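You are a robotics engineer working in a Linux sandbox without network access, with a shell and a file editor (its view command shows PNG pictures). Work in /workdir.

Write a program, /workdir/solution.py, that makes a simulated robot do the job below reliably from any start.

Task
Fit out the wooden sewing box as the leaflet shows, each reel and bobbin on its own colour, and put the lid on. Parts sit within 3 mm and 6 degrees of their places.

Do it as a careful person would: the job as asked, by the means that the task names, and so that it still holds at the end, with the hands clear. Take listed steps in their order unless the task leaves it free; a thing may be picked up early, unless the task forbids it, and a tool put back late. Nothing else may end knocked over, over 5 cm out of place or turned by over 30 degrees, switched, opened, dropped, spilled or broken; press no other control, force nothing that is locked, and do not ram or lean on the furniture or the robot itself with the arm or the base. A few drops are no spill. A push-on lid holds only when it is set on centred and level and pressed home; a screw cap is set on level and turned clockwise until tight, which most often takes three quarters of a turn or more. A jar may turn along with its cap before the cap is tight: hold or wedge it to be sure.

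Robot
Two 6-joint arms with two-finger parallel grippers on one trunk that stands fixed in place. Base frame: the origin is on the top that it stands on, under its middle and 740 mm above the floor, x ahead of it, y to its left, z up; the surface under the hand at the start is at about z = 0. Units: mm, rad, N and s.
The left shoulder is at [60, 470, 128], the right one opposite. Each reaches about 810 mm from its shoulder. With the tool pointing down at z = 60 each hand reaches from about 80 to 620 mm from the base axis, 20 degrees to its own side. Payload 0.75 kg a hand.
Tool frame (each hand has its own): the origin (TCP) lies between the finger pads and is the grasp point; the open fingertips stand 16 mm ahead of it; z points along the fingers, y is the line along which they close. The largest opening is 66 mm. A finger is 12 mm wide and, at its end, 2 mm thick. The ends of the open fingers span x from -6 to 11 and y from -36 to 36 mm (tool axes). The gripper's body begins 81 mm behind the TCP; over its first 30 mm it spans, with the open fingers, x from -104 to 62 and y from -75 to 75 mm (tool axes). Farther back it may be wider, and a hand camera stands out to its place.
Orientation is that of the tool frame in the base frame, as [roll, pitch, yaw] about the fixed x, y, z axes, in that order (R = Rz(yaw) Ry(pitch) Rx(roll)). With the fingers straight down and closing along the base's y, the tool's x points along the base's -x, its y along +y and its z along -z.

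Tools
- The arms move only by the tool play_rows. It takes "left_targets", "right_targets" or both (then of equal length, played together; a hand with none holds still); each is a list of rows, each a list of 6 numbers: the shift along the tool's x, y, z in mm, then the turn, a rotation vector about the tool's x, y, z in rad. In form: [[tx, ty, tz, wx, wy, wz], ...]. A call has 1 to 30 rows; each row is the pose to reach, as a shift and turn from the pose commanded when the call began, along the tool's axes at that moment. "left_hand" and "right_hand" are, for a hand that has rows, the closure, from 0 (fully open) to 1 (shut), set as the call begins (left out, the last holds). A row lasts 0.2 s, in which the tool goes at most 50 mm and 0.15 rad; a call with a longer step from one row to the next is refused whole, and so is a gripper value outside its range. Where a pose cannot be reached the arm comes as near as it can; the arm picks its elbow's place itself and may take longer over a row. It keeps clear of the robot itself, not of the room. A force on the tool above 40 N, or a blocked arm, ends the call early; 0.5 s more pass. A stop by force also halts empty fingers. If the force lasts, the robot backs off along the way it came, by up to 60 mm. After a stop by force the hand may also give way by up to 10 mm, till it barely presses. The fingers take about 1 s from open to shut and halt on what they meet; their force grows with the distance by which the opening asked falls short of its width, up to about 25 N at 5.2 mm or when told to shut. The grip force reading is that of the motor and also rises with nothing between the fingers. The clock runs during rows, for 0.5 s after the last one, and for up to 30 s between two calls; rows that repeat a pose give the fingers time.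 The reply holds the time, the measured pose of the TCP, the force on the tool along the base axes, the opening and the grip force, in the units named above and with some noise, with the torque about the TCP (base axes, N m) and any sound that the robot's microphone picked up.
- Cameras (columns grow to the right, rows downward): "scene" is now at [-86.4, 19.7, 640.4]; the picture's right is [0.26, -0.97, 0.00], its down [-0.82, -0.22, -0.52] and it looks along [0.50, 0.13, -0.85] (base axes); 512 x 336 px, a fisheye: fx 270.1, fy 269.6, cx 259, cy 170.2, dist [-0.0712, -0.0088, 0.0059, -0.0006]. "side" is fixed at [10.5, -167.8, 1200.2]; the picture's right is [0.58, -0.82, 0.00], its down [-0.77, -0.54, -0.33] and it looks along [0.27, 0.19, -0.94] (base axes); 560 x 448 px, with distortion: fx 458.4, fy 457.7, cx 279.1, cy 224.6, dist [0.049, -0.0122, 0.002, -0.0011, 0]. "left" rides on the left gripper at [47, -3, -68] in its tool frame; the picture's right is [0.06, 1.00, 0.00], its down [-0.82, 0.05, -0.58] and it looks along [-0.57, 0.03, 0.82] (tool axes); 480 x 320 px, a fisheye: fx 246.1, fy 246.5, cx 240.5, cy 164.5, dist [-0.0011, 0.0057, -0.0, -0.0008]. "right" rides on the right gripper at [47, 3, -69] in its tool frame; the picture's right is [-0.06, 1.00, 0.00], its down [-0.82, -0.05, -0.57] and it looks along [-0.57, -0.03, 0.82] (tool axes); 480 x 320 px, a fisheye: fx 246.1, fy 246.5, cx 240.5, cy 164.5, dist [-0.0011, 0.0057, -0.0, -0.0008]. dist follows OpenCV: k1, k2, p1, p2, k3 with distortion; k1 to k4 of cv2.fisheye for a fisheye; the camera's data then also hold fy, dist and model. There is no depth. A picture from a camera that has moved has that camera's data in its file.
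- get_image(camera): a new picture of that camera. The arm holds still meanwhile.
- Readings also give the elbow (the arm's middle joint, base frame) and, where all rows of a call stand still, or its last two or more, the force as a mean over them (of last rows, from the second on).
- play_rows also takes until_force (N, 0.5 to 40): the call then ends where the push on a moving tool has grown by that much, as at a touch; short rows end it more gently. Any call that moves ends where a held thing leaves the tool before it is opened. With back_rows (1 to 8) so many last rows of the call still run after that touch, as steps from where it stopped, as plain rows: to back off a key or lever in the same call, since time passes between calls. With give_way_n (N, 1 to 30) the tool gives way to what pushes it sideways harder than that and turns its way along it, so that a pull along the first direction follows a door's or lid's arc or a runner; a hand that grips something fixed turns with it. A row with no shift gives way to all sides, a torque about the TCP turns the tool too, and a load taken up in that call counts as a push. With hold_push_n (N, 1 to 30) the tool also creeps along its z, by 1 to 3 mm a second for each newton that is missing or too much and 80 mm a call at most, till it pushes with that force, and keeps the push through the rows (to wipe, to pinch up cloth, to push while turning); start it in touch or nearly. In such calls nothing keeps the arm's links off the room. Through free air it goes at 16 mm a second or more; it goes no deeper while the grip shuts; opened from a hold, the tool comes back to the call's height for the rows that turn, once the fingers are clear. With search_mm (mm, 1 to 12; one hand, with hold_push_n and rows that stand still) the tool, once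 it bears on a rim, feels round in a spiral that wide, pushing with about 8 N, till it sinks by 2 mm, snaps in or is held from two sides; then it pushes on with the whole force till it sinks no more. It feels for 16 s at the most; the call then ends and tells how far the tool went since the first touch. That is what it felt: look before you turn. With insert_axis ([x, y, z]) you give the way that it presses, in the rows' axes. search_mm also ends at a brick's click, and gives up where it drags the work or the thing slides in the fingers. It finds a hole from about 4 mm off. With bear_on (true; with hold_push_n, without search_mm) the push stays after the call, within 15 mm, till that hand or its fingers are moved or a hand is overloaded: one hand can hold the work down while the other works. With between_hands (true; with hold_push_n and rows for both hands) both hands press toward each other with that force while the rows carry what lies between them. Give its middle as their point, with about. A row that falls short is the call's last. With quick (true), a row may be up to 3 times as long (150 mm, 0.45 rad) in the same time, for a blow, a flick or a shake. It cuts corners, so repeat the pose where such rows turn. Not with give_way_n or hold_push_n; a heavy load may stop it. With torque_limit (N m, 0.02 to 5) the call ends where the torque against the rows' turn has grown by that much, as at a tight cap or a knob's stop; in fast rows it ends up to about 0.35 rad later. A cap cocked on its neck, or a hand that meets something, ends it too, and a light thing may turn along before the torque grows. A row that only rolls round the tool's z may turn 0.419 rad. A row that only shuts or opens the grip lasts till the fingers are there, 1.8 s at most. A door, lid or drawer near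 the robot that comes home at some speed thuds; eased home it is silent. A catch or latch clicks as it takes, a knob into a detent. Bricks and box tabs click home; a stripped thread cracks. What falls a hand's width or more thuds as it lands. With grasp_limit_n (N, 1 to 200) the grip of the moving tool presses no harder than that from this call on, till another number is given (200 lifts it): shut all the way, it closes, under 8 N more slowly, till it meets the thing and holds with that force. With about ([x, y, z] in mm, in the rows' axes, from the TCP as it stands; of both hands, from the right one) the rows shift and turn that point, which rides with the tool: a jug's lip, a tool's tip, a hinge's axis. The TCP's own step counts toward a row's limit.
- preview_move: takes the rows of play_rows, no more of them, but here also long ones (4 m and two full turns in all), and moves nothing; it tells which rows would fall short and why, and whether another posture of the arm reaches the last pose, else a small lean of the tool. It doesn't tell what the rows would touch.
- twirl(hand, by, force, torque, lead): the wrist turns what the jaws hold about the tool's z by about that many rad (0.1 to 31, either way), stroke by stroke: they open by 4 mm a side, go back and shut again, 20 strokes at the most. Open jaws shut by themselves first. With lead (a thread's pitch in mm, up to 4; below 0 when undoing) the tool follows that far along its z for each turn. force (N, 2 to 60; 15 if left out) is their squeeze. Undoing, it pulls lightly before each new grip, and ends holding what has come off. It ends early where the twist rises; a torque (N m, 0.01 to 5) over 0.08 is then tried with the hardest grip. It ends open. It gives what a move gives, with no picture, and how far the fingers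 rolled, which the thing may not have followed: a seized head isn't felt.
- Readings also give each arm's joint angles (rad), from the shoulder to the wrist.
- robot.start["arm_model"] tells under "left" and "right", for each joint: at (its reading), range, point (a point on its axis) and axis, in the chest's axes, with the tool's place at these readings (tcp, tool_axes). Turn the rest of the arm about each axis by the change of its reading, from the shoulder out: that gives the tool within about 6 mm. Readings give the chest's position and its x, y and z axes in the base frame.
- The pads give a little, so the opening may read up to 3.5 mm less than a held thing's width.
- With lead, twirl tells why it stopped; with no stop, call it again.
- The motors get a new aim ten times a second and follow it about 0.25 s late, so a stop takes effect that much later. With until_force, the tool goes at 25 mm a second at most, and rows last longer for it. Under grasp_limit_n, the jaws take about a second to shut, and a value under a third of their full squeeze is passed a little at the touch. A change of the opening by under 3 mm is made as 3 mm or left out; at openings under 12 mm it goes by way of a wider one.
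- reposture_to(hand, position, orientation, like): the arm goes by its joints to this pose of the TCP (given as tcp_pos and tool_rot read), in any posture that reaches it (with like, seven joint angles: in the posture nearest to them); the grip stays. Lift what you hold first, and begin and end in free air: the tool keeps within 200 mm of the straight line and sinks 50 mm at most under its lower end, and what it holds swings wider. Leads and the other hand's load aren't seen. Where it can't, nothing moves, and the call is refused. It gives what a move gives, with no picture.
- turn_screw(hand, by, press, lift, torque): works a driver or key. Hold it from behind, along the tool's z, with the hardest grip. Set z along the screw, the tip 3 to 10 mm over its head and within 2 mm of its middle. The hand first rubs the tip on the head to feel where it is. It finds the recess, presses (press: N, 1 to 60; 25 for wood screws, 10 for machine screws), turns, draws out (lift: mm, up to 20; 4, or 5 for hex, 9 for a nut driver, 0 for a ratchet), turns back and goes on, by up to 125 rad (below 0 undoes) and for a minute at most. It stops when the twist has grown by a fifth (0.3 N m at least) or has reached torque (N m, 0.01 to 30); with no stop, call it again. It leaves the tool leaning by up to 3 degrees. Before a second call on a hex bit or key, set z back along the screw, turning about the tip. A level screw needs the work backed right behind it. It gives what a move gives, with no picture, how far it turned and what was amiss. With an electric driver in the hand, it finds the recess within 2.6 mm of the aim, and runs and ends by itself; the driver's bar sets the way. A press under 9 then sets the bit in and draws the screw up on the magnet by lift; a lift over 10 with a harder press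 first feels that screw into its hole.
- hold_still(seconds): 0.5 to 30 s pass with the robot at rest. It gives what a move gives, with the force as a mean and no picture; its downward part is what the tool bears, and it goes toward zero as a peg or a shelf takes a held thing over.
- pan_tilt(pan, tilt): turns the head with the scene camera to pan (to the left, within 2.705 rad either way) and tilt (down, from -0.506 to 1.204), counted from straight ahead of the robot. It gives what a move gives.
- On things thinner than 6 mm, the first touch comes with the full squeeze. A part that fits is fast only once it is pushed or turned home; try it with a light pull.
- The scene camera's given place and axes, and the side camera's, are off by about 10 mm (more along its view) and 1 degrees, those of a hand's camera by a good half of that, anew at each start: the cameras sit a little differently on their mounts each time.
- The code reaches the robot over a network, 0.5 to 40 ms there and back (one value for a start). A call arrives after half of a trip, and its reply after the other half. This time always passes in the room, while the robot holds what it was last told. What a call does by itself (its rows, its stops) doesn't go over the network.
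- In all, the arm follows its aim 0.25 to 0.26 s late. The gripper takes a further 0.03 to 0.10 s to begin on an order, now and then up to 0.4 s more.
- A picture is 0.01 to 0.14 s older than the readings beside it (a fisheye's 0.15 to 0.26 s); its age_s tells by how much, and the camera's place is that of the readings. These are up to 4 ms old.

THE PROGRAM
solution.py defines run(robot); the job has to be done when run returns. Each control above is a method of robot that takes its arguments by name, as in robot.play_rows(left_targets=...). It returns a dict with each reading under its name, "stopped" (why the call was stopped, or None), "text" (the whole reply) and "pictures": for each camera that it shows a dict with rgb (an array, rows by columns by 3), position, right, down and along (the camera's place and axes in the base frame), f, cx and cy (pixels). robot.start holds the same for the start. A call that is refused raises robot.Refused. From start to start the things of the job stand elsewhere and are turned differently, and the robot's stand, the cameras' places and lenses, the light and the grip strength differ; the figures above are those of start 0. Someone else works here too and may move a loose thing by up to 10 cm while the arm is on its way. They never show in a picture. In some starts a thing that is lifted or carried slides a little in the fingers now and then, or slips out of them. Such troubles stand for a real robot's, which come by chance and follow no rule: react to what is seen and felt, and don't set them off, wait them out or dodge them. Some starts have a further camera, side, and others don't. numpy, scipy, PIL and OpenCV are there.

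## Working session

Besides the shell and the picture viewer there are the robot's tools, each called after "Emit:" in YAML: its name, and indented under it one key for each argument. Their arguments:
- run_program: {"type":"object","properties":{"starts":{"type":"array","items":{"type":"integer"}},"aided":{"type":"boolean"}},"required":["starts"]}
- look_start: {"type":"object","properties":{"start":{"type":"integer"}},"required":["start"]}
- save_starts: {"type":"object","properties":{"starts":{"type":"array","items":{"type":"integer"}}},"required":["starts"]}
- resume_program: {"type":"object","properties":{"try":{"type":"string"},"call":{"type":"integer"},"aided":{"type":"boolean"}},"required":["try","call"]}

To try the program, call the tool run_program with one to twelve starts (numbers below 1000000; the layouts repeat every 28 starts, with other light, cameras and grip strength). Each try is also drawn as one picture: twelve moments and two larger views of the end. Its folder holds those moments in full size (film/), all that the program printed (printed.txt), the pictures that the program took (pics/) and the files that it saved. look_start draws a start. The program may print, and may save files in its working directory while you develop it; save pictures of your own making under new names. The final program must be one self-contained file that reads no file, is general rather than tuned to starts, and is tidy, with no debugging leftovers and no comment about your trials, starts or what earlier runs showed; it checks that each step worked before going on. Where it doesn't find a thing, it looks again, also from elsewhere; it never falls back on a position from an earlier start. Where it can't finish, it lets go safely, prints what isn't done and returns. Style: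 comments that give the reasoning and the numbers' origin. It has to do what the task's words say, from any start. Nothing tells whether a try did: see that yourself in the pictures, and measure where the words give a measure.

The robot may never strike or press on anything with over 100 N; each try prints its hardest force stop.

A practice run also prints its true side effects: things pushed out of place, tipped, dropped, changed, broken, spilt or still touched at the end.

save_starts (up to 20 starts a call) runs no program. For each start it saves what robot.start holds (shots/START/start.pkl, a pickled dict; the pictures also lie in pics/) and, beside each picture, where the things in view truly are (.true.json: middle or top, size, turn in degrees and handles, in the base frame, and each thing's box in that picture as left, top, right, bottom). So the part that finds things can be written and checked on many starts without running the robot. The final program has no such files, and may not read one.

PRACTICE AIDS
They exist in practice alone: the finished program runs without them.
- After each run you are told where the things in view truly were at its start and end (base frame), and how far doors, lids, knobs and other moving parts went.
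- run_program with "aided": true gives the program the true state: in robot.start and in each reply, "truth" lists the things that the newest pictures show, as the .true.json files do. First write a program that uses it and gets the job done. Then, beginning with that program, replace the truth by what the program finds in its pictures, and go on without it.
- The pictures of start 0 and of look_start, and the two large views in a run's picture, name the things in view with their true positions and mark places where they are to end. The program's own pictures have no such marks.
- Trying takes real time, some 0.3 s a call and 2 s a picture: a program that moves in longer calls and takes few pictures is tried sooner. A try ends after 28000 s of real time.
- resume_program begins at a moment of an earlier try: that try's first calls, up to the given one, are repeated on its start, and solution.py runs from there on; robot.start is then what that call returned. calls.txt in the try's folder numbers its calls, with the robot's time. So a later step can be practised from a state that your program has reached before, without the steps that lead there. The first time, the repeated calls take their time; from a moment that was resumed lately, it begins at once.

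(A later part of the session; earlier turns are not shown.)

View /workdir/runs/051_start190/film.png

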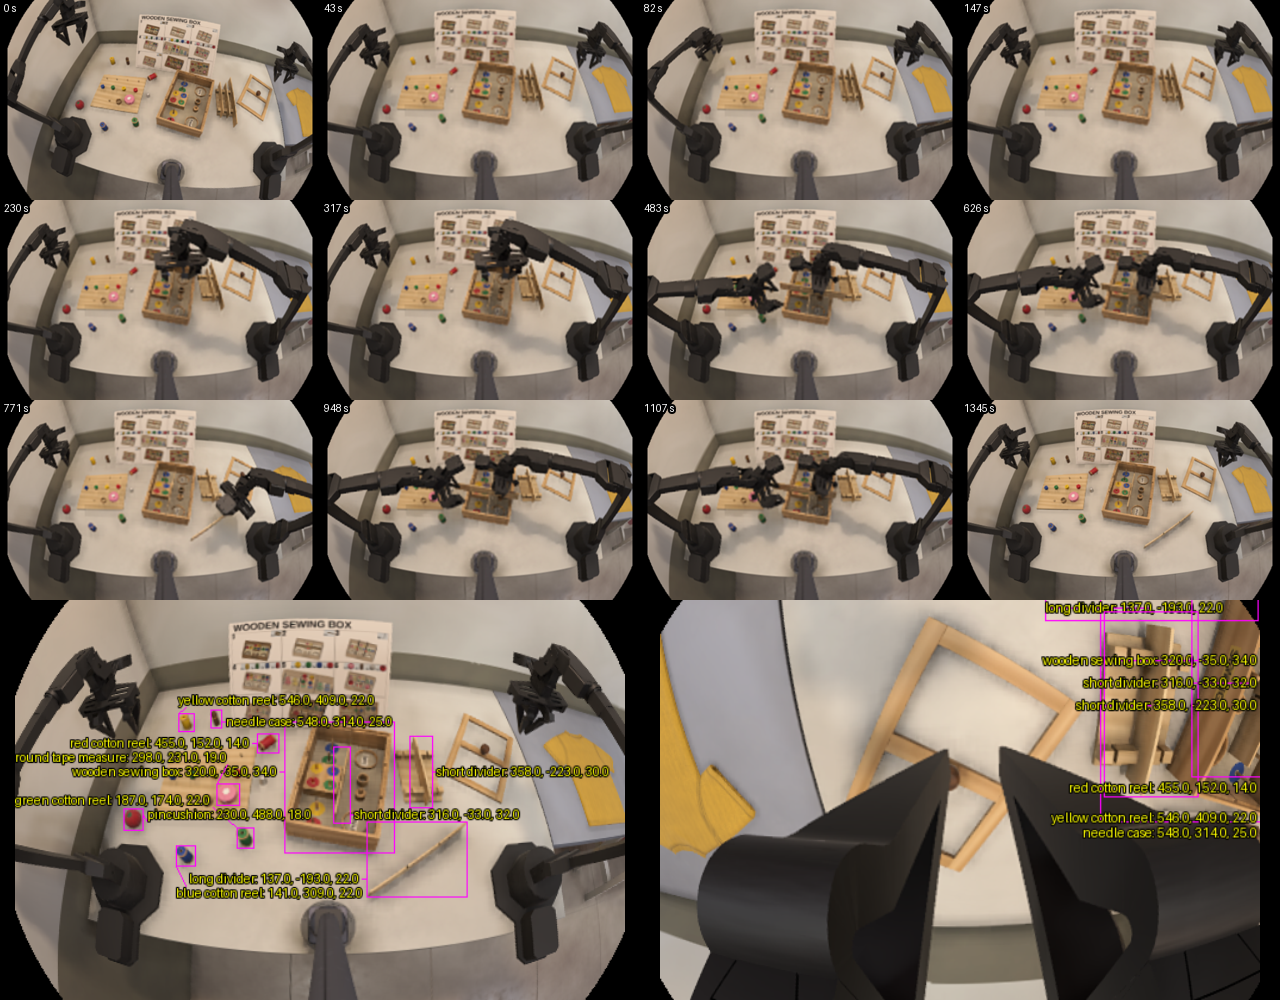

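```bash
cd /workdir && cat src/k_find.py
```

```text
# ----------------------------------------------------------------------------------------------
# Finding the things
# ----------------------------------------------------------------------------------------------
WALL = Shape().solid((0, 300), (-1500, 1500), (0, 1200)).block((6, 300), (-1500, 1500), (0, 1200), FELT, 1, False)
# The rack's three slots lie 32 mm apart; the long divider stands in an outer one. The middle one is
# emptied last: alone in an outer slot, a divider is easily wedged by the rack's own weight.
RACK_SLOTS = [flat_pose(0, y, 8) for y in (-32, 32, 0)]
TABLE_POINTS = np.array([(x, y, 15.0) for x in range(-20, 680, 25) for y in range(-500, 660, 25)])


def lying_pose(part, place, yaw):
    middle = flat_pose(*place[:2], place[2] + part.width / 2, yaw)
    return middle @ pose(R=rot((0, part.topples, 0))) @ pose(-UP * part.height / 2)


def group_edges(view, group, T, others):
    """The visible edges of a group of shapes [(shape, place), ...] at T, as those of one thing."""
    parts = []
    for i, (shape, place) in enumerate(group):
        e = visible_edges(view, shape, T @ place, [(s, T @ p) for s, p in group[:i] + group[i + 1:]] + others, 4)
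        parts.append((apply(place, e.P), e.D @ place[:3, :3].T, e.change))
    return Edges(view, *map(np.vstack, zip(*parts)))


class Finder(Worker):
    def __init__(self, robot):
        super().__init__(robot)
        self.lens, self.head_error, self.random = {}, np.eye(4), np.random.default_rng(0)

    def head_view(self):
        """A picture of the whole table, with the arms out of the way."""
        self.robot.pan_tilt(pan=0.0, tilt=1.05)
        self.robot.hold_still(seconds=0.5)
        view = View(self.robot.get_image(camera="scene")["pictures"]["scene"])
        view.T, view.others = self.head_error @ view.T, [self.figure(arm) for arm in self.arms.values()]
        return view

    def calibrate_head(self, view):
        """Put the head's camera right by the box, once the hands have measured where that is."""
        explain(view, view.others)
        for _, T in match(view, [(BOX, np.eye(4))], turned_about(self.rig.box(), (-0.03, 0, 0.03)), 60, 3)[:1]:
            fit = Fit(lambda T: [visible_edges(view, BOX, T, view.others)], T, information(20, 0.015), (4, 3, 2, 2))
            note("head", fit.count, fit.share, gap(fit.T, self.rig.box()) * (1, 1, 1, 57, 57, 57))
            if fit.share > 0.6:
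                self.head_error = self.rig.box() @ inv(fit.T)
                view.T = self.head_error @ view.T

    def find_large(self, view, group, yaws, but, lying=np.eye(4), centres=((330, -300), (330, 0), (330, 300))):
        """The correlation and the pose of a large thing's best match anywhere in the head's view."""
        explain(view, self.room.scene(but) + view.others)
        rough = [found for x, y in centres
                 for found in match(view, group, [flat_pose(x, y, 0, yaw) @ lying for yaw in yaws], 230, 6)]
        fine = [found for _, T in sorted(rough, key=lambda f: -f[0])[:4]
                for found in match(view, group, turned_about(T, np.arange(-2, 3) * 3 * DEG), 16, 4)]
        return max(fine, key=lambda f: f[0], default=(0, None))

    def find_box(self, view, last=None):
        group = [(BOX, np.eye(4))] + [(thing.shape, thing.seat) for thing in self.room.kit if thing.seated]
        yaws = np.arange(24) * 15 * DEG if last is None else heading(last) + np.arange(-4, 5) * 12 * DEG
        score, T = self.find_large(view, group, yaws, [self.room.box, *self.room.kit])
        note("box", score)
        if score < 0.55:
            raise Trouble("the box is not to be seen")
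        self.rig.put_box(T, 20)

    def find_walls(self, view, margin):
        """Put the walls where the view shows them, less a margin. The left arm's foot takes up y to 572 mm."""
        walls = self.room.walls
        for axis in (0, 1):
            at = find_wall(view, axis, self.room.scene(walls.values()) + view.others)
            note("wall", axis, at)
            if at and (axis not in walls or -30 < at - walls[axis].T[axis, 3] < 110):
                wall = walls.setdefault(axis, Thing("wall", WALL))
                wall.T = flat_pose(0, 0, 0, axis * np.pi / 2) @ flat_pose(max(at - margin, 566), 0)

    def find_rack(self, view):
        """Find the rack, with the dividers that have not been taken from it."""
        room = self.room
        slots = {thing: slot for thing, slot in zip(room.kit, RACK_SLOTS) if not thing.handled}
        group = [(RACK, np.eye(4))] + [(thing.shape, slot) for thing, slot in slots.items()]
        score, T = self.find_large(view, group, np.arange(24) * 15 * DEG, [room.rack, *slots])
        note("rack", score)
        if score > 0.5:
            room.rack.T = T
            for thing, slot in slots.items():
                thing.T = T @ slot

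    def find_lid(self, view):
        lid = self.room.kit[-1]
        score, T = self.find_large(view, [(LID, np.eye(4))], np.arange(18) * 10 * DEG, [lid])
        note("lid", score)
        lid.T = T if score > 0.5 else None

    def overview(self, view, margin):
        """Find the large things in the head's view, each in what those before it leave unexplained."""
        room = self.room
        for thing in (room.rack, room.board, room.leaflet, *room.kit):
            thing.T = None
        self.find_rack(view)
        self.find_lid(view)
        score, T = self.find_large(view, [(BOARD, np.eye(4))], np.arange(-3, 4) * 10 * DEG, [room.board])
        room.board.T = T if score > 0.25 else None
        # The leaflet stands behind the work, facing the robot: it is sought within 230 mm of the table's far middle.
        score, T = self.find_large(view, [(LEAFLET, np.eye(4))], np.arange(-3, 4) * 8 * DEG, [room.leaflet],
                                   LEAFLET_LEAN, [(540, 40)])
        room.leaflet.T = T if score > 0.35 else None
        self.find_walls(view, margin)

    def calibrate(self, arm, count=6):
        """Look at the box from several sides: that tells the arm's errors, and where the box is."""
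        seen = 0
        looks = (0, 30, 280), (0.8, 25, 260), (-0.8, 25, 260), (0, 50, 300), (1.6, 20, 230), (-1.6, 20, 230)
        for turn, slant, distance in looks[:count]:
            middle = apply(self.rig.box(), (0, 0, 30))
            poses = [camera_pose(middle, bearing(arm.side, middle) + turn * k, (slant + more) * DEG, distance + farther)
                     for k in (1, 0.7) for more, farther in ((0, 0), (12, 0), (12, 50), (25, 50))]
            view = self.go_and_look(arm, poses, (55, 30, 20)[min(seen, 2)])
            seen += bool(view and view.box_fit)
            note("calibrate", arm.side, view and view.box_fit and (view.box_fit.count, round(view.box_fit.share, 2)))
        return seen

    def showing(self, lens, cameras):
        """How well each of these camera poses shows each of the table's points, from 0 to 1."""
        Q = np.einsum("npi,nij->npj", TABLE_POINTS - cameras[:, None, :3, 3], cameras[:, :3, :3]).astype(np.float32)
        return lens.sees(lens.pixels(Q)) * np.clip((520 - norm(Q, axis=2)) / 150, 0, 1).astype(np.float32)

    def sweep(self, weights, done, in_box=()):
        """Take the pictures that show the most of the table's points by their weights, till done() holds."""
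        options = []
        for arm in self.arms.values() if not done() else ():
            poses = np.array([camera_pose(np.array([x, y, 0.0]), bearing(arm.side, (x, y)) + turn, slant * DEG, 320)
                              for x in range(110, 600, 90) for y in range(-440, 600, 90)
                              for turn in (-1.5, -0.75, 0, 0.75, 1.5) for slant in (10, 30)])
            poses = poses[slack(arm.side, self.rig.joints(arm.side, poses)) > 0.08]
            options.append((arm, poses, self.showing(self.lens[arm.side], poses @ self.rig.mount(arm.side))))
        need, last = np.ones(len(TABLE_POINTS), np.float32), None
        while not done():
            gains = [np.minimum(shown, need) @ weights * (1.5 if arm is last else 1) for arm, _, shown in options]
            (arm, poses, shown), gain = max(zip(options, gains), key=lambda o: o[1].max())
            if gain.max() < 30 * weights.mean():
                return
            order, last = np.argsort(-gain)[:12], arm
            self.park(arm.mate)
            view = self.go_and_look(arm, poses[order])
            shown[order] = 0
            if view:
                self.notice(view, in_box=in_box)
                rays = TABLE_POINTS - view.T[:3, 3]
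                clear = cast(self.room.scene(self.room.kit), view.T[:3, 3], unit(rays))[0] > norm(rays, axis=1) - 30
                seen = self.showing(self.lens[arm.side], view.T[None])[0] * np.where(clear, 0.8, 0.2)
                need = np.maximum(need - seen, 0)
                note("sweep", arm.side, gain.max(), need.mean())

    def in_view(self, view, shape, T, scene):
        """The share of a shape's edges that the view should show, and from near enough."""
        eye = view.T[:3, 3]
        P = apply(T, shape.edges(apply(inv(T), eye), 8)[0])
        P = P[::len(P) // 150 + 1]
        far = norm(P - eye, axis=1)
        return np.mean(view.sees(view.project(P), 4) & (far < 480) & (cast(scene, eye, unit(P - eye))[0] > far - 12))

    def groups(self, thing):
        """The ways a large thing may look: the rack, with what it still holds, either way round."""
        room = self.room
        if thing is not room.rack:
            return [[(thing, np.eye(4))]]
        inside = [(t, inv(thing.T) @ t.T) for t in room.kit[:3] if t.T is not None and not t.seated]
        inside = [(t, place) for t, place in inside if norm(place[:3, 3]) < 50 and lean(place) < 0.2]
        return [[(thing, np.eye(4))] + [(t, flat_pose(0, 0, 0, turn) @ place) for t, place in inside]
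                for turn in (0, np.pi)]

    def check_large(self, view, thing):
        """Measure the rack, the board, the leaflet or the lid anew if the view shows enough of it."""
        groups = self.groups(thing)
        scene = self.room.scene([t for t, _ in groups[0]]) + view.others
        seen = self.in_view(view, thing.shape, thing.T, scene)
        if seen < max(0.35, thing.score - 0.15):
            return
        explain(view, scene)
        found, prior = [], information((5, 5, 1), (0.005, 0.005, 0.05))
        # Near its last place first, then as far off as someone may have moved it (100 mm, and a margin).
        for reach, turns in ((40, (-3, 0, 3)), (125, range(-24, 25, 8))):
            for group in groups:
                shapes = [(t.shape, place) for t, place in group]
                for score, T in match(view, shapes, turned_about(thing.T, np.array(turns) * DEG), reach, 3)[:1]:
                    fit = Fit(lambda T: [group_edges(view, shapes, T, scene)], T, prior, (8, 5, 3, 2))
                    note("large", thing.name, reach, seen, score, fit.count, fit.share, gap(fit.T, thing.T)[:2])
                    if score > 0.3 and fit.count > 60 and fit.share > 0.45:
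                        found.append((fit.share + score, fit.T, group))
            if found:
                _, T, group = max(found, key=lambda f: f[0])
                T = step(thing.T, gap(T, thing.T) * (1, 1, 0, 0, 0, 1))
                for t, place in group:
                    t.T, t.score = T @ place, seen
                return

    def resting_poses(self, thing, place):
        """The ways in which a round part may stand or lie at this place."""
        room, part, board = self.room, thing.shape, self.room.board.T
        under = room.scene([*room.kit[:-1], *room.walls.values()])
        level = 500 - np.median([cast(under, np.r_[place[:2] + d, 500], -UP[None])[0][0]
                                 for d in ((7, 0), (-4, 6), (-4, -6))])
        level = 8 if 8 < level < 26 and norm(place[:2] - room.box.T[:2, 3]) > 170 else level
        poses, seat = [flat_pose(*place[:2], level)], room.box.T @ thing.seat
        if norm(place[:2] - seat[:2, 3]) < 20:
            # Caught on the edge of its seat, it leans by about 0.16 rad.
            poses += [seat] + [raised(seat, 4) @ pose(R=rot((0.16 * np.cos(a), 0.16 * np.sin(a), 0))) for a in range(6)]
        if board is not None:
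            # On the board a bobbin sits on a collar; over its edge a part leans with one side on the table.
            local = apply(inv(board), place)[:2]
            inside = (104, 123) - np.abs(local)
            if inside.min() > 0 and part.height < 15:
                poses.append(flat_pose(*place[:2], 15))
            for k in np.flatnonzero((np.abs(inside) < part.width / 2 + part.height / 4) & (inside.min() > -part.width)):
                axis = np.cross(UP, board[:3, k]) * np.sign(local[k])
                poses += [pose((*place[:2], 0.4 * part.width * tilt), rot(axis * tilt)) for tilt in (0.22, 0.36)]
                poses += [flat_pose(*place[:2], 8 - min(level, 8))]
        if part.width < 40:
            poses += [lying_pose(part, (*place[:2], level), k * np.pi / 6) for k in range(6 if part.flips else 12)]
        return poses

    def judge(self, view, thing, poses, reach, scene, count=2):
        """The best few of these poses for a part, slid by up to reach mm and fitted, with scores from 0 to 1."""
        part, judged = thing.shape, [(0.0, poses[0])]
        group, prior = [(part, np.eye(4))], information((3, 3, 0.5), (0.06, 0.06, 0.1))
        grain = np.clip(norm(poses[0][:3, 3] - view.T[:3, 3]) / view.f, part.width / 20, 2.5)
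        if part.shiny:
            found = match_outline(view, part, poses, reach, scene)
        else:
            found = match(view, group, poses, reach, grain, scene)
        for likeness, T in found[:count]:
            if likeness > max(0.25, found[0][0] - 0.06 * count) and self.in_view(view, part, T, scene) > 0.6:
                fit = Fit(lambda T: [visible_edges(view, part, T, scene, 1.5)], T, prior, (3, 2))
                if part.shiny:
                    score = (likeness + sum(f[0] for f in match(view, group, [T], 1.5 * grain, grain, scene))) / 2
                else:
                    score = 0.65 * likeness + 0.35 * fit.share * min(1, fit.count / 25)
                judged.append((score, fit.T))
        return sorted(judged, key=lambda j: -j[0])

    def backdrop(self, view, but):
        """Explain a view by all but these things. Returns that scene, and where the table and the box show."""
        room, fixed = self.room, self.room.things(but)
        scene = [(t.shape, t.T) for t in fixed] + [(room.feet, np.eye(4)), *view.others]
        explain(view, scene)
        ground = [-1] + [i for i, t in enumerate(fixed) if t is room.board or t.shape is LID]
        inside = [i for i, t in enumerate(fixed) if t is room.box or t.seated]
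        return scene, np.isin(view.behind, ground), np.isin(view.behind, inside)

    def place_of(self, view, uv, scene):
        """Where the middle of a part seen at this pixel would be; None if that is too far off to tell."""
        eye, ray = view.T[:3, 3], view.T[:3, :3] @ view.rays(uv)
        place = eye + ray * (cast(scene, eye, ray[None])[0][0] + 14 / min(ray[2], -0.1))
        near = norm(place - eye) < 470 and -50 < place[0] < 760 and -520 < place[1] < 700 and ray[2] < -0.4
        return place if near else None

    def confirm(self, view, thing, scene, others):
        """Whether the view shows a part where it was. One that it should show and doesn't is given up."""
        if self.in_view(view, thing.shape, thing.T, scene + others) < 0.85:
            return False
        score, T = self.judge(view, thing, [thing.T], 16, scene)[0]
        if score < thing.shape.clear:
            other = self.judge(view, thing, self.resting_poses(thing, thing.middle), 16, scene)[0]
            score, T = other if other[0] > score else (score, T)
        note("check", thing.name, score, thing.score)
        if score > thing.shape.clear - 0.3:
            thing.T = T if score > thing.score - 0.1 else thing.T
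            thing.score = min(0.9, max(score, thing.score) + 0.02)
        else:
            thing.score -= 0.2
            if thing.score < thing.shape.clear - 0.3:
                thing.lose()
        return score > thing.shape.clear

    def notice(self, view, but=(), in_box=()):
        """Check all that should be in a picture, and search it for parts that are missing or have moved.

        Only the things in_box are sought in the box as well: its shadows would pass for the dull ones."""
        room, eye = self.room, view.T[:3, 3]
        for thing in (room.rack, room.board, room.leaflet, room.kit[-1]):
            if thing.T is not None and not thing.seated and thing not in but:
                self.check_large(view, thing)
        held = [arm.held for arm in self.arms.values()]
        parts = [t for t in room.kit if t.shape.round and not t.seated and t not in but and t not in held]
        scene, ground, inside = self.backdrop(view, parts)
        sure = [thing for thing in parts if thing.T is not None and self.confirm(
            view, thing, scene, [(t.shape, t.T) for t in parts if t.T is not None and t is not thing])]
        offers = []
        for thing in [t for t in parts if t not in sure and t.score < 0.85 and not t.shape.shiny]:
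            usable, reach = ground | inside & (thing in in_box), thing.shape.width / 3 + 6
            places = [self.place_of(view, uv, scene) for uv in blobs(view, usable, thing.shape)]
            places = [p for p in places if p is not None and not any(t.score > 0.82 and norm(
                np.cross(t.middle - eye, unit(p - eye))) < 0.6 * max(t.shape.width, t.shape.height) for t in parts)]
            offers += [(*self.judge(view, thing, self.resting_poses(thing, place), reach, scene)[0], thing)
                       for place in places[:3]]
        for offer in sorted(offers, key=lambda o: -o[0]):
            self.accept(*offer, parts)
        for thing in [t for t in parts if t.shape.shiny and t not in sure]:
            scene, ground, inside = self.backdrop(view, [thing])
            places = [self.place_of(view, uv, scene) for uv in glints(view, ground | inside & (thing in in_box))]
            for place in [p for p in places if p is not None][:4]:
                score, T = self.judge(view, thing, self.resting_poses(thing, place), 15, scene)[0]
                middle = apply(T, (0, 0, thing.shape.height / 2))
                if room.distances(middle[None, None], np.zeros(1), [thing], [(room.feet, np.eye(4))]).min() > 2.5:
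                    self.accept(score, T, thing, ())

    def accept(self, score, T, thing, parts):
        """Take T for a part's pose if that is its best so far, and better than what else was thought to be there."""
        middle = apply(T, (0, 0, thing.shape.height / 2))
        rivals = [t for t in parts
                  if t.T is not None and norm(t.middle - middle) < (t.shape.width + thing.shape.width) * 0.45]
        if score > max([thing.shape.clear - 0.15] + [t.score for t in (thing, *rivals)]) \
                and all(norm(middle - place) > 15 for place in thing.not_at):
            note("found", thing.name, score, middle.round(), lean(T))
            for rival in rivals:
                rival.lose()
            thing.T, thing.score = T, score

    def close_views(self, point, distance=200, slant=38):
        """Pictures of a point from one side after another, each by the nearer arm if that can."""
        for turn in (0.9, -0.9, 0.0, 1.9, -1.9, np.pi):
            for arm in sorted(self.arms.values(), key=lambda a: norm(point - SHOULDER[a.side])):
                if not arm.held:
                    azimuth = bearing(arm.side, point) + turn
                    poses = [camera_pose(point, azimuth + aside, (slant + more) * DEG, distance + farther)
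                             for farther in (0, 40, 90) for more in (0, -14, 12, -28) for aside in (0, 0.3, -0.3)]
                    self.park(arm.mate)
                    view = self.go_and_look(arm, poses)
                    if view:
                        yield view
                        break

    def study(self, thing):
        """Look at a round part from three sides and settle how it stands or lies, if it is there at all."""
        part, middle, views, guesses = thing.shape, thing.middle, [], []
        for view in self.close_views(middle):
            self.notice(view, [thing])
            scene = self.backdrop(view, [thing])[0]
            if self.in_view(view, part, thing.T, scene) > 0.7:
                views.append((view, scene))
                guesses += self.judge(view, thing, [thing.T, *self.resting_poses(thing, middle)], 16, scene, 3)
            if len(views) == 3:
                break
        if not views:
            return
        # A pose that is right in one picture only has the wrong height or lean: the others show it elsewhere.
        judged = max(([self.judge(view, thing, [T], 4, scene)[0] for view, scene in views]
                      for _, T in sorted(guesses, key=lambda g: -g[0])[:7]), key=lambda js: sum(j[0] for j in js))
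        scores, T = np.array([j[0] for j in judged]) + 1e-6, judged[0][1]
        note("study", thing.name, scores, lean(T), T[:3, 3])
        if scores.mean() < part.clear - 0.24:
            thing.not_at.append(middle)
            thing.lose()
        else:
            thing.T = step(T, np.average([gap(j[1], T) for j in judged], 0, scores ** 4))
            thing.score = max(scores.max(), part.clear + 0.05)

    def seek(self, thing):
        """Look for a thing: round its last place, in the box, then everywhere."""
        room = self.room
        if not thing.shape.round:
            return self.seek_large(thing)
        weights = [np.ones(len(TABLE_POINTS), np.float32)]
        if thing.last is not None:
            away = norm((TABLE_POINTS - thing.last[:3, 3])[:, :2], axis=1)
            weights.insert(0, np.float32(np.exp(-0.5 * (away / 80) ** 2)))
        for weight in weights:
            self.sweep(weight, lambda: thing.T is not None, [thing] if thing.handled else ())
            if thing.T is None and thing.handled:
                for view in self.close_views(apply(room.box.T, (0, 0, 30)), 260, 18):
                    self.notice(view, in_box=[thing])
                    if thing.T is not None:
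                        return
        if thing.T is None:
            thing.not_at.clear()

    def find_fallen(self, thing, views):
        """Search views for a divider or the lid in any pose near its last place. Returns the share met, and the pose.

        Of many random poses the best are kept and scattered anew, ever less widely and on sharper clues."""
        room, part = self.room, thing.shape
        middle, half = np.array(part.solids[0][:3]), np.array(part.solids[0][3:6])
        along, across = half * (1, 0, 0), half * ((0, 0, 1) if part.flat else (0, 1, 0))
        sides = [(along, across), (across, along), (across - 10 * unit(across), along)]
        lines = np.array([np.linspace(k * a - b, k * a + b, 8) for a, b in sides for k in (-1, 1)])
        outline = lines[:4].reshape(-1, 3)
        for view in views:
            explain(view, room.scene([thing]) + view.others)
        images = [clues(view, part.colour) for view in views]
        last = flat_pose(*apply(thing.last, middle)[:2], 0, heading(thing.last))
        poses = np.array([raised(last, z) @ pose(R=rot((k * (np.pi / 8 if part.flat else 0.03), 0, 0)))
                          for z in (2, 15, 30, 45, 60, 72) for k in range(-4, 4)])
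        poses = scattered(poses, 4000, (15, 28, 28), 0.15, self.random)
        for blur, keep, spread in ((5, 1500, 6), (3.5, 600, 4), (2.5, 300, 2.5), (1.5, 100, 1.5), (1.2, 4, 0)):
            poses = poses[np.abs(placed(poses, outline)[..., 2].min(1) - 36) < 38 + blur]
            score = sum(match_plate(view, cv2.GaussianBlur(image, (0, 0), blur) * (blur / 2, blur / 2, 1), lines, poses)
                        for view, image in zip(views, images))
            # Only the best of those that are much alike stays, and none that cuts into something.
            poses = poses[np.argsort(-score)]
            cells = np.round(np.c_[poses[:, :3, 3] / 3, poses[:, :3, 0] * 40, poses[:, 2, 1:3] * 10] / blur)
            poses = poses[np.sort(np.unique(cells, axis=0, return_index=True)[1])[:3 * keep + 100]]
            d = room.distances(placed(poses, 0.9 * outline), np.zeros(len(outline)), [thing, room.rack]).min(1)
            poses = poses[d > -1 - blur][:keep]
            if spread:
                poses = scattered(poses, 35, *spread * np.array([(1.5, 1, 1), (0.04, 0.01, 0.01)]), self.random)
        # The notches settle which edge is up, and the slide along it.
        guesses = [T @ pose((slide, 0, 0), rot((roll, 0, 0))) @ pose(-middle)
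                   for T in poses for roll in (0, np.pi) for slide in (0, -8, 8, -16, 16)]
        # What slips at once drops back to where it was taken from.
        guesses += [thing.taken_at @ pose((slide, 0, 0)) for slide in (0, -8, 8)]
        others = room.scene([thing])
        fits = [Fit(lambda T: [visible_edges(view, part, T, others + view.others, 4, True) for view in views],
                    T, information(4, 0.1), (4, 3, 2)) for T in guesses if lean(T) < 2.4]
        note("guesses", [(fit.count, round(fit.share, 2), fit.T[:3, 3]) for fit in fits[-3:]])
        return max(((fit.share, fit.T) for fit in fits if fit.count > 100), key=lambda f: f[0], default=(0, None))

    def seek_large(self, thing):
        """Look for the lid or a divider: round the place where it fell, then with the head and from nearby."""
        room = self.room
        if thing.handled:
            aim = thing.last[:3, 3] * (1, 1, 0) + (0, 0, 30) + self.random.normal(size=3) * (12, 12, 0)
            views = list(itertools.islice(self.close_views(aim, 270, self.random.uniform(22, 36)), 4))
            share, T = self.find_fallen(thing, views) if views else (0, None)
            note("fallen", share, T if T is None else (T[:3, 3], lean(T)))
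            if share > 0.6:
                thing.T, thing.score = T, 1.0
                return
        for arm in self.arms.values():
            self.park(arm)
        view = self.head_view()
        if thing.shape is LID:
            self.find_lid(view)
        elif thing.handled:
            yaws = np.arange(18) * 10 * DEG
            score, T = self.find_large(view, [(thing.shape, np.eye(4))], yaws, [thing], LYING_DIVIDER[0])
            note("lying", score)
            thing.last = T if score > 0.6 else thing.last
        else:
            self.find_rack(view)
        large = thing if thing.shape is LID else room.rack
        large.score = 0.0
        self.examine(large)

    def examine(self, large):
        """Measure a large thing from nearby, if only the head has seen it so far."""
        if large.T is not None and not large.score:
            for view in itertools.islice(self.close_views(large.T[:3, 3], 280, 25), 3):
                self.check_large(view, large)
                if large.score:
                    return

    def find_box_again(self):
        """Someone has moved the box: find it with the head, then with a free hand."""
        for arm in self.arms.values():
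            self.park(arm)
        self.find_box(self.head_view(), self.rig.box())
        self.calibrate(next(arm for arm in self.arms.values() if not arm.held), 3)

    def get_ready(self):
        for arm in self.arms.values():
            arm.sync()
            # Something dark behind a finger hides its outline; then the hand turns aside.
            for turn in (0, 0.5, -0.5):
                self.travel(arm, PARK[arm.side] @ flat_pose(0, 0, 0, turn), **arm.opened(FULL_OPENING))
                view = arm.look()
                if arm.learn_mount(view):
                    break
            # What the camera shows well: 12 px clear of the fingers and of the picture's rim.
            view.free = cv2.erode(view.free.astype(np.uint8), np.ones((25, 25)), borderValue=0) > 0
            self.lens[arm.side] = view
        # Till it is calibrated, the head's camera misplaces the walls by up to 45 mm; then by 15, a hand's by 6.
        view = self.head_view()
        self.find_box(view)
        self.overview(view, 45)
        for arm in self.arms.values():
            self.calibrate(arm)
            self.park(arm)
        self.calibrate_head(view)
        self.overview(view, 15)
        corner = self.go_and_look(self.arms["left"], [camera_pose(np.array([x, y, 0.0]), 0.8, 45 * DEG, 300)
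                                                      for y in (560, 520, 470) for x in (560, 500)])
        if corner:
            self.find_walls(corner, 6)
            self.notice(corner)
```

```bash
cd /workdir && sed -n 400,500p src/l_job.py; cat exp_roll.py; cat build; sed -n 1,253p src/j_worker.py
```

```text
        # On its edge a divider may fall to either side, and then needs room for the fingers beside it.
        for spare, place in itertools.product((75, 55, 4) if thing.shape.flat else (4,), places):
            goals = np.array([flat_pose(*place, 0, yaw) @ rest for yaw in yaws for rest in rests])
            tools = np.array([self.rested(arm, goal) for goal in goals]) @ inv(arm.hold)
            cost = pose_costs(self.room, arm.side, tools, thing, goals[0], plan.span + 12)
            room_left = self.room.distances(placed(goals, outline[:, :3]), outline[:, 3] + spare, [thing], feet)
            cost += np.where(room_left[:, 1:].min(1) > 0, 0, np.inf)
            if np.isfinite(cost.min()):
                plan.goal, plan.onto = goals[cost.argmin()], "table"
                return

    def recover(self):
        """After trouble, lift the hands clear and see what they still hold."""
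        for arm in self.arms.values():
            try:
                arm.play([arm.aim])
                if arm.held and not arm.holds():
                    self.carry(arm)
                    arm.held.lose()
                    arm.held = None
                self.rise(arm)
                if arm.held:
                    self.measure_load(arm)
                    self.rise(arm)
            except FAULTS:
                continue

    def holder(self):
        return next((arm for arm in self.arms.values() if arm.held), None)

    def fit_in(self, thing):
        """Take a thing to its seat, by way of the table or the other hand if need be. Returns whether it sits."""
        troubles = 0
        self.room.refused.clear()
        for _ in range(30):
            if thing.seated or troubles > (11 if self.holder() else 7):
                break
            try:
                arm = self.holder() or self.take(thing)
                if arm:
                    self.deliver(arm)
            except FAULTS as trouble:
                note("TROUBLE", repr(trouble))
                print(trouble)
                troubles += 1
                self.recover()
                # A new grasp may help; but a divider or the lid is awkward to put down, so it gets more tries first.
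                if self.holder() and troubles % (2 if thing.shape.round else 4) == 0:
                    self.put_aside(self.holder())
        if self.holder():
            raise Trouble("the " + thing.name + " can't be put down")
        return thing.seated

    def fit_all(self, things):
        """Fit these things in their order and look them over; what doesn't sit then gets a second go."""
        for _ in range(2):
            for thing in things:
                TAG[0] = thing.name
                if not self.fit_in(thing) and not thing.shape.round:
                    return False
            TAG[0] = "review"
            views = list(itertools.islice(self.close_views(apply(self.rig.box(), UP * 30), 250, 20), 2))
            for thing in [t for t in things if t.seated]:
                self.inspect(thing, views)
            if all(thing.seated for thing in things):
                return True
        return False

    def work(self):
        *parts, lid = self.room.kit
        self.get_ready()
        self.sweep(np.ones(len(TABLE_POINTS), np.float32), lambda: all(t.score > t.shape.clear for t in parts[3:]))
        for large in (self.room.board, lid, self.room.rack):
            self.examine(large)
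        if self.fit_all(parts[:3]) and self.fit_all(parts):
            self.fit_all([lid])

    def stand_down(self, arm):
        """Take a hand clear of the work. What it still holds is lowered till it bears on something, and left there."""
        if arm.held:
            self.carry(arm)
            lowest = apply(arm.held.T, outline_balls(arm.held.shape)[:, :3])[:, 2].min()
            with contextlib.suppress(Trouble):
                arm.creep(np.eye(4), raised(arm.tool, -lowest - 3), 4)
            self.let_go(arm, arm.plan.span + 12)
        self.park(arm)


def run(robot):
    job = Job(robot)
    # Whatever has ended a stage, the hands still have to be taken clear.
    for stage in (job.work, lambda: job.stand_down(job.arms["left"]), lambda: job.stand_down(job.arms["right"])):
        try:
            stage()
        except Exception as trouble:
            note("FATAL", __import__("traceback").format_exc())
            print("Stopped:", trouble)
    left = [thing.name for thing in job.room.kit if not thing.seated]
    print("Not done: " + ", ".join(left) if left else "The box is fitted out and its lid is on.")

_grasps=grasps
def grasps(part,*a,**k):
    G,c=_grasps(part,*a,**k)
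    if k.get('fine'):
        keep=np.abs(G[:,0,2,1])>0.1;G,c=G[keep][:,::3],c[keep]
    return G,c
_nm=next_move
def next_move(room,thing):
    if thing.shape.round and not thing.handled and lean(thing.T)<0.05 and thing.name not in('green bobbin','blue bobbin','red bobbin','red reel'):
        room.cornered,room.gap=True,13
        o=by_table(room,thing,thing.T,'left') or by_table(room,thing,thing.T,'right')
        room.cornered=False
        if o:
            note('ROLLED',thing.name,o[0].cost,lean(o[0].take@pose(R=rot((np.pi,0,0))))/DEG);return o[0]
    return _nm(room,thing)

_reaches=Arm.reaches
def reaches_logged(a,T,straight=True):
    real=a.robot
    class F:
        def preview_move(s,**k): s.o=real.preview_move(**k);return s.o
    f=a.robot=F();f.o=None
    try: r=_reaches(a,T,straight)
    finally: a.robot=real
    if not r: note('PREVIEW',a.side,straight,T[:3,3],(a.joints(T)*100).round(),'w',a.width,f.o and f.o['text'])
    return r
Arm.reaches=reaches_logged
#!/bin/bash
cd /workdir; cat devhead.py src/[a-y]_*.py $1 devtail.py > solution.py; python -c "import ast;ast.parse(open('solution.py').read())"; python -m pyflakes solution.py 2>/dev/null | grep -v "imported but\|redefinition"
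# ----------------------------------------------------------------------------------------------
# Moving the hands about and measuring with their cameras
# ----------------------------------------------------------------------------------------------
PARK = {"left": pose((320, 420, 240), pointing()), "right": pose((320, -420, 240), pointing())}


def camera_pose(target, azimuth, slant, distance):
    """The tool's pose for a look at target: toward azimuth, slant off the vertical, from that far.

    The camera looks 35 degrees off the fingers; the target comes 12 degrees off its axis, clear of them."""
    R = pointing(azimuth, slant - 23 * DEG)
    ray = np.array([np.cos(azimuth) * np.sin(slant), np.sin(azimuth) * np.sin(slant), -np.cos(slant)])
    return pose(target - ray * distance - R @ (47, 0, -68.5), R)


def bearing(side, point):
    return np.arctan2(point[1] - SHOULDER[side][1], point[0] - SHOULDER[side][0])


def spacing_for(shape):
    return 1.3 if shape.round else 2.5


def in_axes(R, info):
    """An information matrix for a thing's own axes R, along the room's axes."""
    R = np.kron(np.eye(2), R[:3, :3])
    return R @ info @ R.T


def between_pads(hold):
    """A divider's pose in the tool's axes, put square to the flat pads and midway between them."""
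    x, y = unit(hold[:3, 0] * (1, 0, 1)), np.array([0, np.sign(hold[1, 1]), 0])
    return pose(hold[:3, 3] * (1, 0, 1), np.stack([x, y, np.cross(x, y)], 1))


class Worker:
    def __init__(self, robot):
        self.robot, self.rig = robot, Rig()
        self.room = Room(self.rig)
        self.arms = {side: Arm(robot, self.rig, side) for side in SHOULDER}
        self.arms["left"].mate, self.arms["right"].mate = self.arms["right"], self.arms["left"]

    def figure(self, arm):
        return arm_figure(arm.side, arm.tool, arm.q, arm.width)

    def clearance(self, arm, T, q):
        """The least distance of the arm and its load from anything, for each pose T with joints q."""
        balls = hand_balls(arm.width)
        if arm.held:
            load = outline_balls(arm.held.shape)
            balls = np.vstack([balls, np.c_[apply(arm.hold, load[:, :3]), load[:, 3]]])
        # The other arm gets 17 mm more: its errors add to this one's, and its figure is rough.
        shape, place = self.figure(arm.mate)
        shape.solids = np.array(shape.solids) + (0, 0, 0, 0, 0, 17, 17)
        return self.room.hand_distances(arm.side, T, q, balls, [arm.held], [(shape, place)]).min(1)

    def arch(self, arm, start, end, margin, count):
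        """A way between two sets of joint angles, arched as high as it takes to keep a margin; or None."""
        s = np.linspace(0, 1, 41)[:, None]
        low, high = np.minimum(RANGE[arm.side][0], start), np.maximum(RANGE[arm.side][1], start)
        # By how much the shoulder and the elbow are lifted on the way, the slightest first.
        arches = [(0, 0), (0, 0.12), (0.12, 0.12), (0, 0.35), (0.06, 0),
                  (0.25, -0.15), (0.25, 0.3), (0.5, -0.35), (0.55, 0)]
        for steep, (shoulder, elbow) in itertools.product((1.5, 6), arches[:count]):
            arch = np.minimum(1, steep * np.sin(np.pi * s)) * (0, -shoulder, -elbow, 0, shoulder + elbow, 0)
            path = np.clip(start + s * (end - start) + arch, low, high)
            tools = np.array([self.rig.tool(arm.side, q) for q in path])
            d = self.clearance(arm, tools, path)
            gone = np.r_[0, np.cumsum(norm(np.diff(tools[:, :3, 3], axis=0), axis=1))]
            # Where the way begins or ends closer than the margin, it only has to gain room from there.
            ramp = np.minimum(d[0] + gone / 10, d[-1] + (gone[-1] - gone) / 10) - 1
            if (d > np.minimum(margin, ramp)).all() and (count == len(arches) or d[-1] > margin):
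                return path
        return None

    def route(self, arm, T):
        """The joints' way to T, or None. If need be the arm swings round in an upright posture, clear of the wall."""
        start, end = arm.q, self.rig.joints(arm.side, T)
        if not np.isfinite(end).all():
            return None
        half, inward = (start + end) / 2, -0.5 * np.sign(SHOULDER[arm.side][1])
        swings = [half[[0, 5]]], [start[[0, 5]], end[[0, 5]]], [(inward, start[5]), (inward, end[5])]
        detours = [[]] + [[np.array([waist, shoulder, elbow, 0, np.pi - shoulder - elbow, roll]) for waist, roll in by]
                          for shoulder, elbow in ((-0.05, 1.55), (0.15, 1.25), (-0.25, 1.6), (0.1, 1.75))
                          for by in swings]
        # 8 mm to spare; or else 3, or as much as the arm has now.
        for margin in (8, min(3, self.clearance(arm, arm.tool[None], start[None])[0] - 1)):
            for stops in detours:
                path = start[None]
                for stop in [*stops, end]:
                    leg = self.arch(arm, path[-1], stop, margin, 9 if stop is end else 4)
                    if leg is None:
                        break
                    path = np.vstack([path, leg[1:]])
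                else:
                    return path
        return None

    def travel(self, arm, T, rest=3, **options):
        path = self.route(arm, T)
        if path is None:
            raise Trouble("there is no clear way for the " + arm.side + " arm")
        arm.tweak = np.eye(4)
        arm.follow(path, 42, rest, **options)
        self.carry(arm)

    def carry(self, arm):
        if arm.held:
            arm.held.T = arm.tool @ arm.hold

    def rise(self, arm, rest=0):
        """Lift the hand straight up, till it and its load are over the box's rim and over the lid's knob."""
        pad, lid = apply(arm.tool, PAD), self.room.kit[-1]
        lowest, level = pad[2] - 9, CARRY_LEVEL
        if arm.held:
            lowest = min(lowest, apply(arm.tool @ arm.hold, outline_balls(arm.held.shape)[:, :3])[:, 2].min())
        elif lid in self.room.things() and norm((lid.middle - pad)[:2]) < 60:
            level = max(level, lid.T[2, 3] + LID.height + 12)
        lift = level - lowest
        while lift > 3 and slack(arm.side, arm.joints(raised(arm.tool, lift))) < -0.02:
            lift -= 3
        if lift > 3:
            arm.line(raised(arm.tool, lift), 25, rest)
        self.carry(arm)

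    def park(self, arm):
        if norm(arm.tool[:3, 3] - PARK[arm.side][:3, 3]) > 40:
            self.rise(arm)
            self.travel(arm, PARK[arm.side], 0)

    def go_and_look(self, arm, poses, slide=0):
        """A picture from the first of these tool poses that the arm can get to, or None."""
        self.rise(arm)
        poses = np.array(poses)
        q = self.rig.joints(arm.side, poses)
        ok = np.flatnonzero(slack(arm.side, q) > 0.04)
        for i in ok[self.clearance(arm, poses[ok], q[ok]) > 18][:4] if len(ok) else ():
            try:
                self.travel(arm, poses[i], **arm.opened(FULL_OPENING))
                return self.look(arm, slide)
            except Trouble:
                continue
        return None

    def look(self, arm, slide=0):
        """A picture, placed by the box if enough of that is in it."""
        view = arm.look()
        self.carry(arm)
        view.others = [self.figure(arm.mate)]
        # The lid's glass dims the box's edges, the most for the hand that holds the lid.
        least = {arm.held: 0.35, arm.mate.held: 0.48}.get(self.room.kit[-1], 0.55)
        view.box_fit = see_box(self.rig, arm, view, self.room.scene([self.room.box]) + view.others, slide, least)
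        return view

    def fit(self, thing, views, guess, prior, reaches, begin=None, whole=False):
        """Fit a thing to pictures. Seen from the side, a held one has to do without a known backdrop."""
        others, shape, spacing = self.room.scene([thing]), thing.shape, spacing_for(thing.shape)
        return Fit(lambda T: [visible_edges(v, shape, T, others + v.others, spacing, whole or v.from_the_side)
                              for v in views], guess, prior, reaches, begin)

    def swung(self, arm, view, tool, guess):
        """The guess for a held thing, after the swing and slide between the pads that suits a side view best."""
        others, pad, span = self.room.scene([arm.held]) + view.others, tool @ pose(PAD), np.linspace(-1, 1, 81)
        # A slide is sought within 16 mm of where the thing was to be grasped, so that errors can't add up.
        held_at = apply(inv(guess), pad[:3, 3])[0]
        slides = held_at - np.copysign(apply(arm.plan.leave, PAD)[0], held_at) + 16 * span
        for swings, along, up in ((24 * span, [0], 9 * span[::5]), (1.2 * span[::10], [0], 3 * span[::10]),
                                  ([0], slides, [0])):
            edges = visible_edges(view, arm.held.shape, guess, others, 3 if len(up) > 1 else 1.5, True)
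            if len(along) > 1:
                # Only the ends and the notches tell of a slide. The notches count threefold, for an end
                # may stand right before a like edge of the box.
                weights = (np.abs(edges.D[:, 0]) < 0.5) * np.where(np.abs(edges.P[:, 0]) < 50, 3, 1)
                edges = Edges(view, *(np.repeat(a, weights, 0) for a in (edges.P, edges.D, edges.change)))
            if len(edges) > 20:
                slips = np.array(list(itertools.product(swings, along, up)))
                poses = np.array([shifted(pad @ pose(R=rot((0, a * DEG, 0))) @ inv(pad) @ guess,
                                          guess[:3, :3] @ (x, 0, z)) for a, x, z in slips])
                moves = view.project(placed(poses, edges.P))
                score = edges.suits(guess, 70, moves - edges.where(guess)[0]) - np.abs(slips) @ (0.002, 0.006, 0.006)
                guess = poses[score.argmax()]
        return guess

    def slid(self, thing, view, guess, reach):
        """The guess, slid across the picture by up to reach mm to where the thing's edges suit best."""
        others = self.room.scene([thing]) + view.others
        edges = visible_edges(view, thing.shape, guess, others, spacing_for(thing.shape))
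        pixels = min(reach * view.f / norm(guess[:3, 3] - view.T[:3, 3]), 30)
        return edges.slid(guess, round(pixels)) if len(edges) > 10 else guess

    def refit(self, thing, views, spread):
        """Measure a thing at rest anew, within some spread (mm) of where it was.

        Returns whether it is there; None if the pictures don't tell."""
        tipped = 0.05 < lean(thing.T) < 1.4
        turn = (0.08, 0.08, 0.05) if tipped else (0.012, 0.012, 0.05) if lean(thing.T) < 1 else (0.04, 0.04, 0.15)
        prior = information((spread, spread, 2), turn)
        # Away from the rack's 8 mm floor, a divider may be darker than the table behind it or, over a shadow, lighter.
        whole = thing.shape.flat and abs(thing.T[2, 3] - 8) > 4
        fits = [self.fit(thing, views, thing.T, prior, (4, 3, 2), begin, whole)
                for begin in (thing.T, self.slid(thing, views[-1], thing.T, 1.5 * spread))]
        fit = max(fits, key=lambda f: f.share)
        note("refit", thing.name, fit.count, fit.share, gap(fit.T, thing.T)[:3])
        if fit.count < 15 or fit.share < 0.35:
            return False if fit.count > 40 and fit.share < 0.15 else None
        thing.T = fit.T
        return True

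    def stands(self, thing, view):
        """Whether a view shows a large thing within some 8 mm of its place on the table."""
        prior = information((4, 4, 1), (0.005, 0.005, 0.04))
        fits = [self.fit(thing, [view], thing.T, prior, (6, 4, 2), begin)
                for begin in (thing.T, self.slid(thing, view, thing.T, 8))]
        note("stands", [(fit.count, round(fit.share, 2)) for fit in fits])
        return any(fit.count < 30 or fit.share > 0.38 for fit in fits)

    def measure_load(self, arm, helper=None, fresh=False):
        """Look at what the hand holds. Returns the pictures; the helper's shows a long thing from the side."""
        thing, part, eyes = arm.held, arm.held.shape, [arm, helper] if helper else [arm]
        if not arm.holds():
            raise Trouble("the " + thing.name + " has slipped from the fingers")
        views = [self.look(eye) for eye in eyes]
        for eye, view in zip(eyes, views):
            anchor(self.rig, eye, view)
            view.from_the_side = eye is helper
        tool = views[0].T @ inv(self.rig.mount(arm.side))
        edge_on = part.flat and arm.width < 10
        guess = tool @ (between_pads(arm.first_hold) if edge_on else arm.first_hold)
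        # The pads fix the thing along their y; along x and z, and about y, it can slip.
        close = information((1.5, 0.6, 1.5), (0.02, 0.02, 0.01)) if fresh else information((0.4, 0.3, 0.4), 0.006)
        loose = in_axes(tool, information((4, 0.6, 4), (0.03, 0.12, 0.01)))
        if helper:
            guess = self.swung(arm, views[1], tool, guess)
            close = information((1.5, 0.4, 1.5), (0.006, 0.02, 0.006))
        fit = kept = self.fit(thing, views, guess, in_axes(tool, close), (4, 3, 2))
        # Chance may suit a few edges better elsewhere, so it takes a clear gain to believe in a slip.
        # A divider is seen edge on by the hand that holds it: only the helper can tell how that has slipped.
        if kept.share < 0.62 and not helper and not edge_on:
            begins = [guess, self.slid(thing, views[0], guess, 8), raised(guess, -5)]
            begins += [tool @ pose(PAD, rot((0, a, 0))) @ pose(-PAD) @ arm.first_hold
                       for a in np.outer((1, 2, 3, 4.5, 6), (-0.06, 0.06)).ravel() if kept.share < 0.5]
            moved = max((self.fit(thing, views, guess, loose, (8, 5, 3, 2), T) for T in begins), key=lambda f: f.share)
            if moved.share > max(kept.share + 0.2, 0.55):
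                fit = moved
        note("load", kept.count, kept.share, fit.share, gap(inv(tool) @ fit.T, arm.first_hold) * (1, 1, 1, 57, 57, 57), "w", arm.width)
        if fit.share > 0.25:
            arm.hold = inv(tool) @ fit.T
            if fresh or helper or fit is not kept:
                arm.first_hold = arm.hold
        self.carry(arm)
        return views
```

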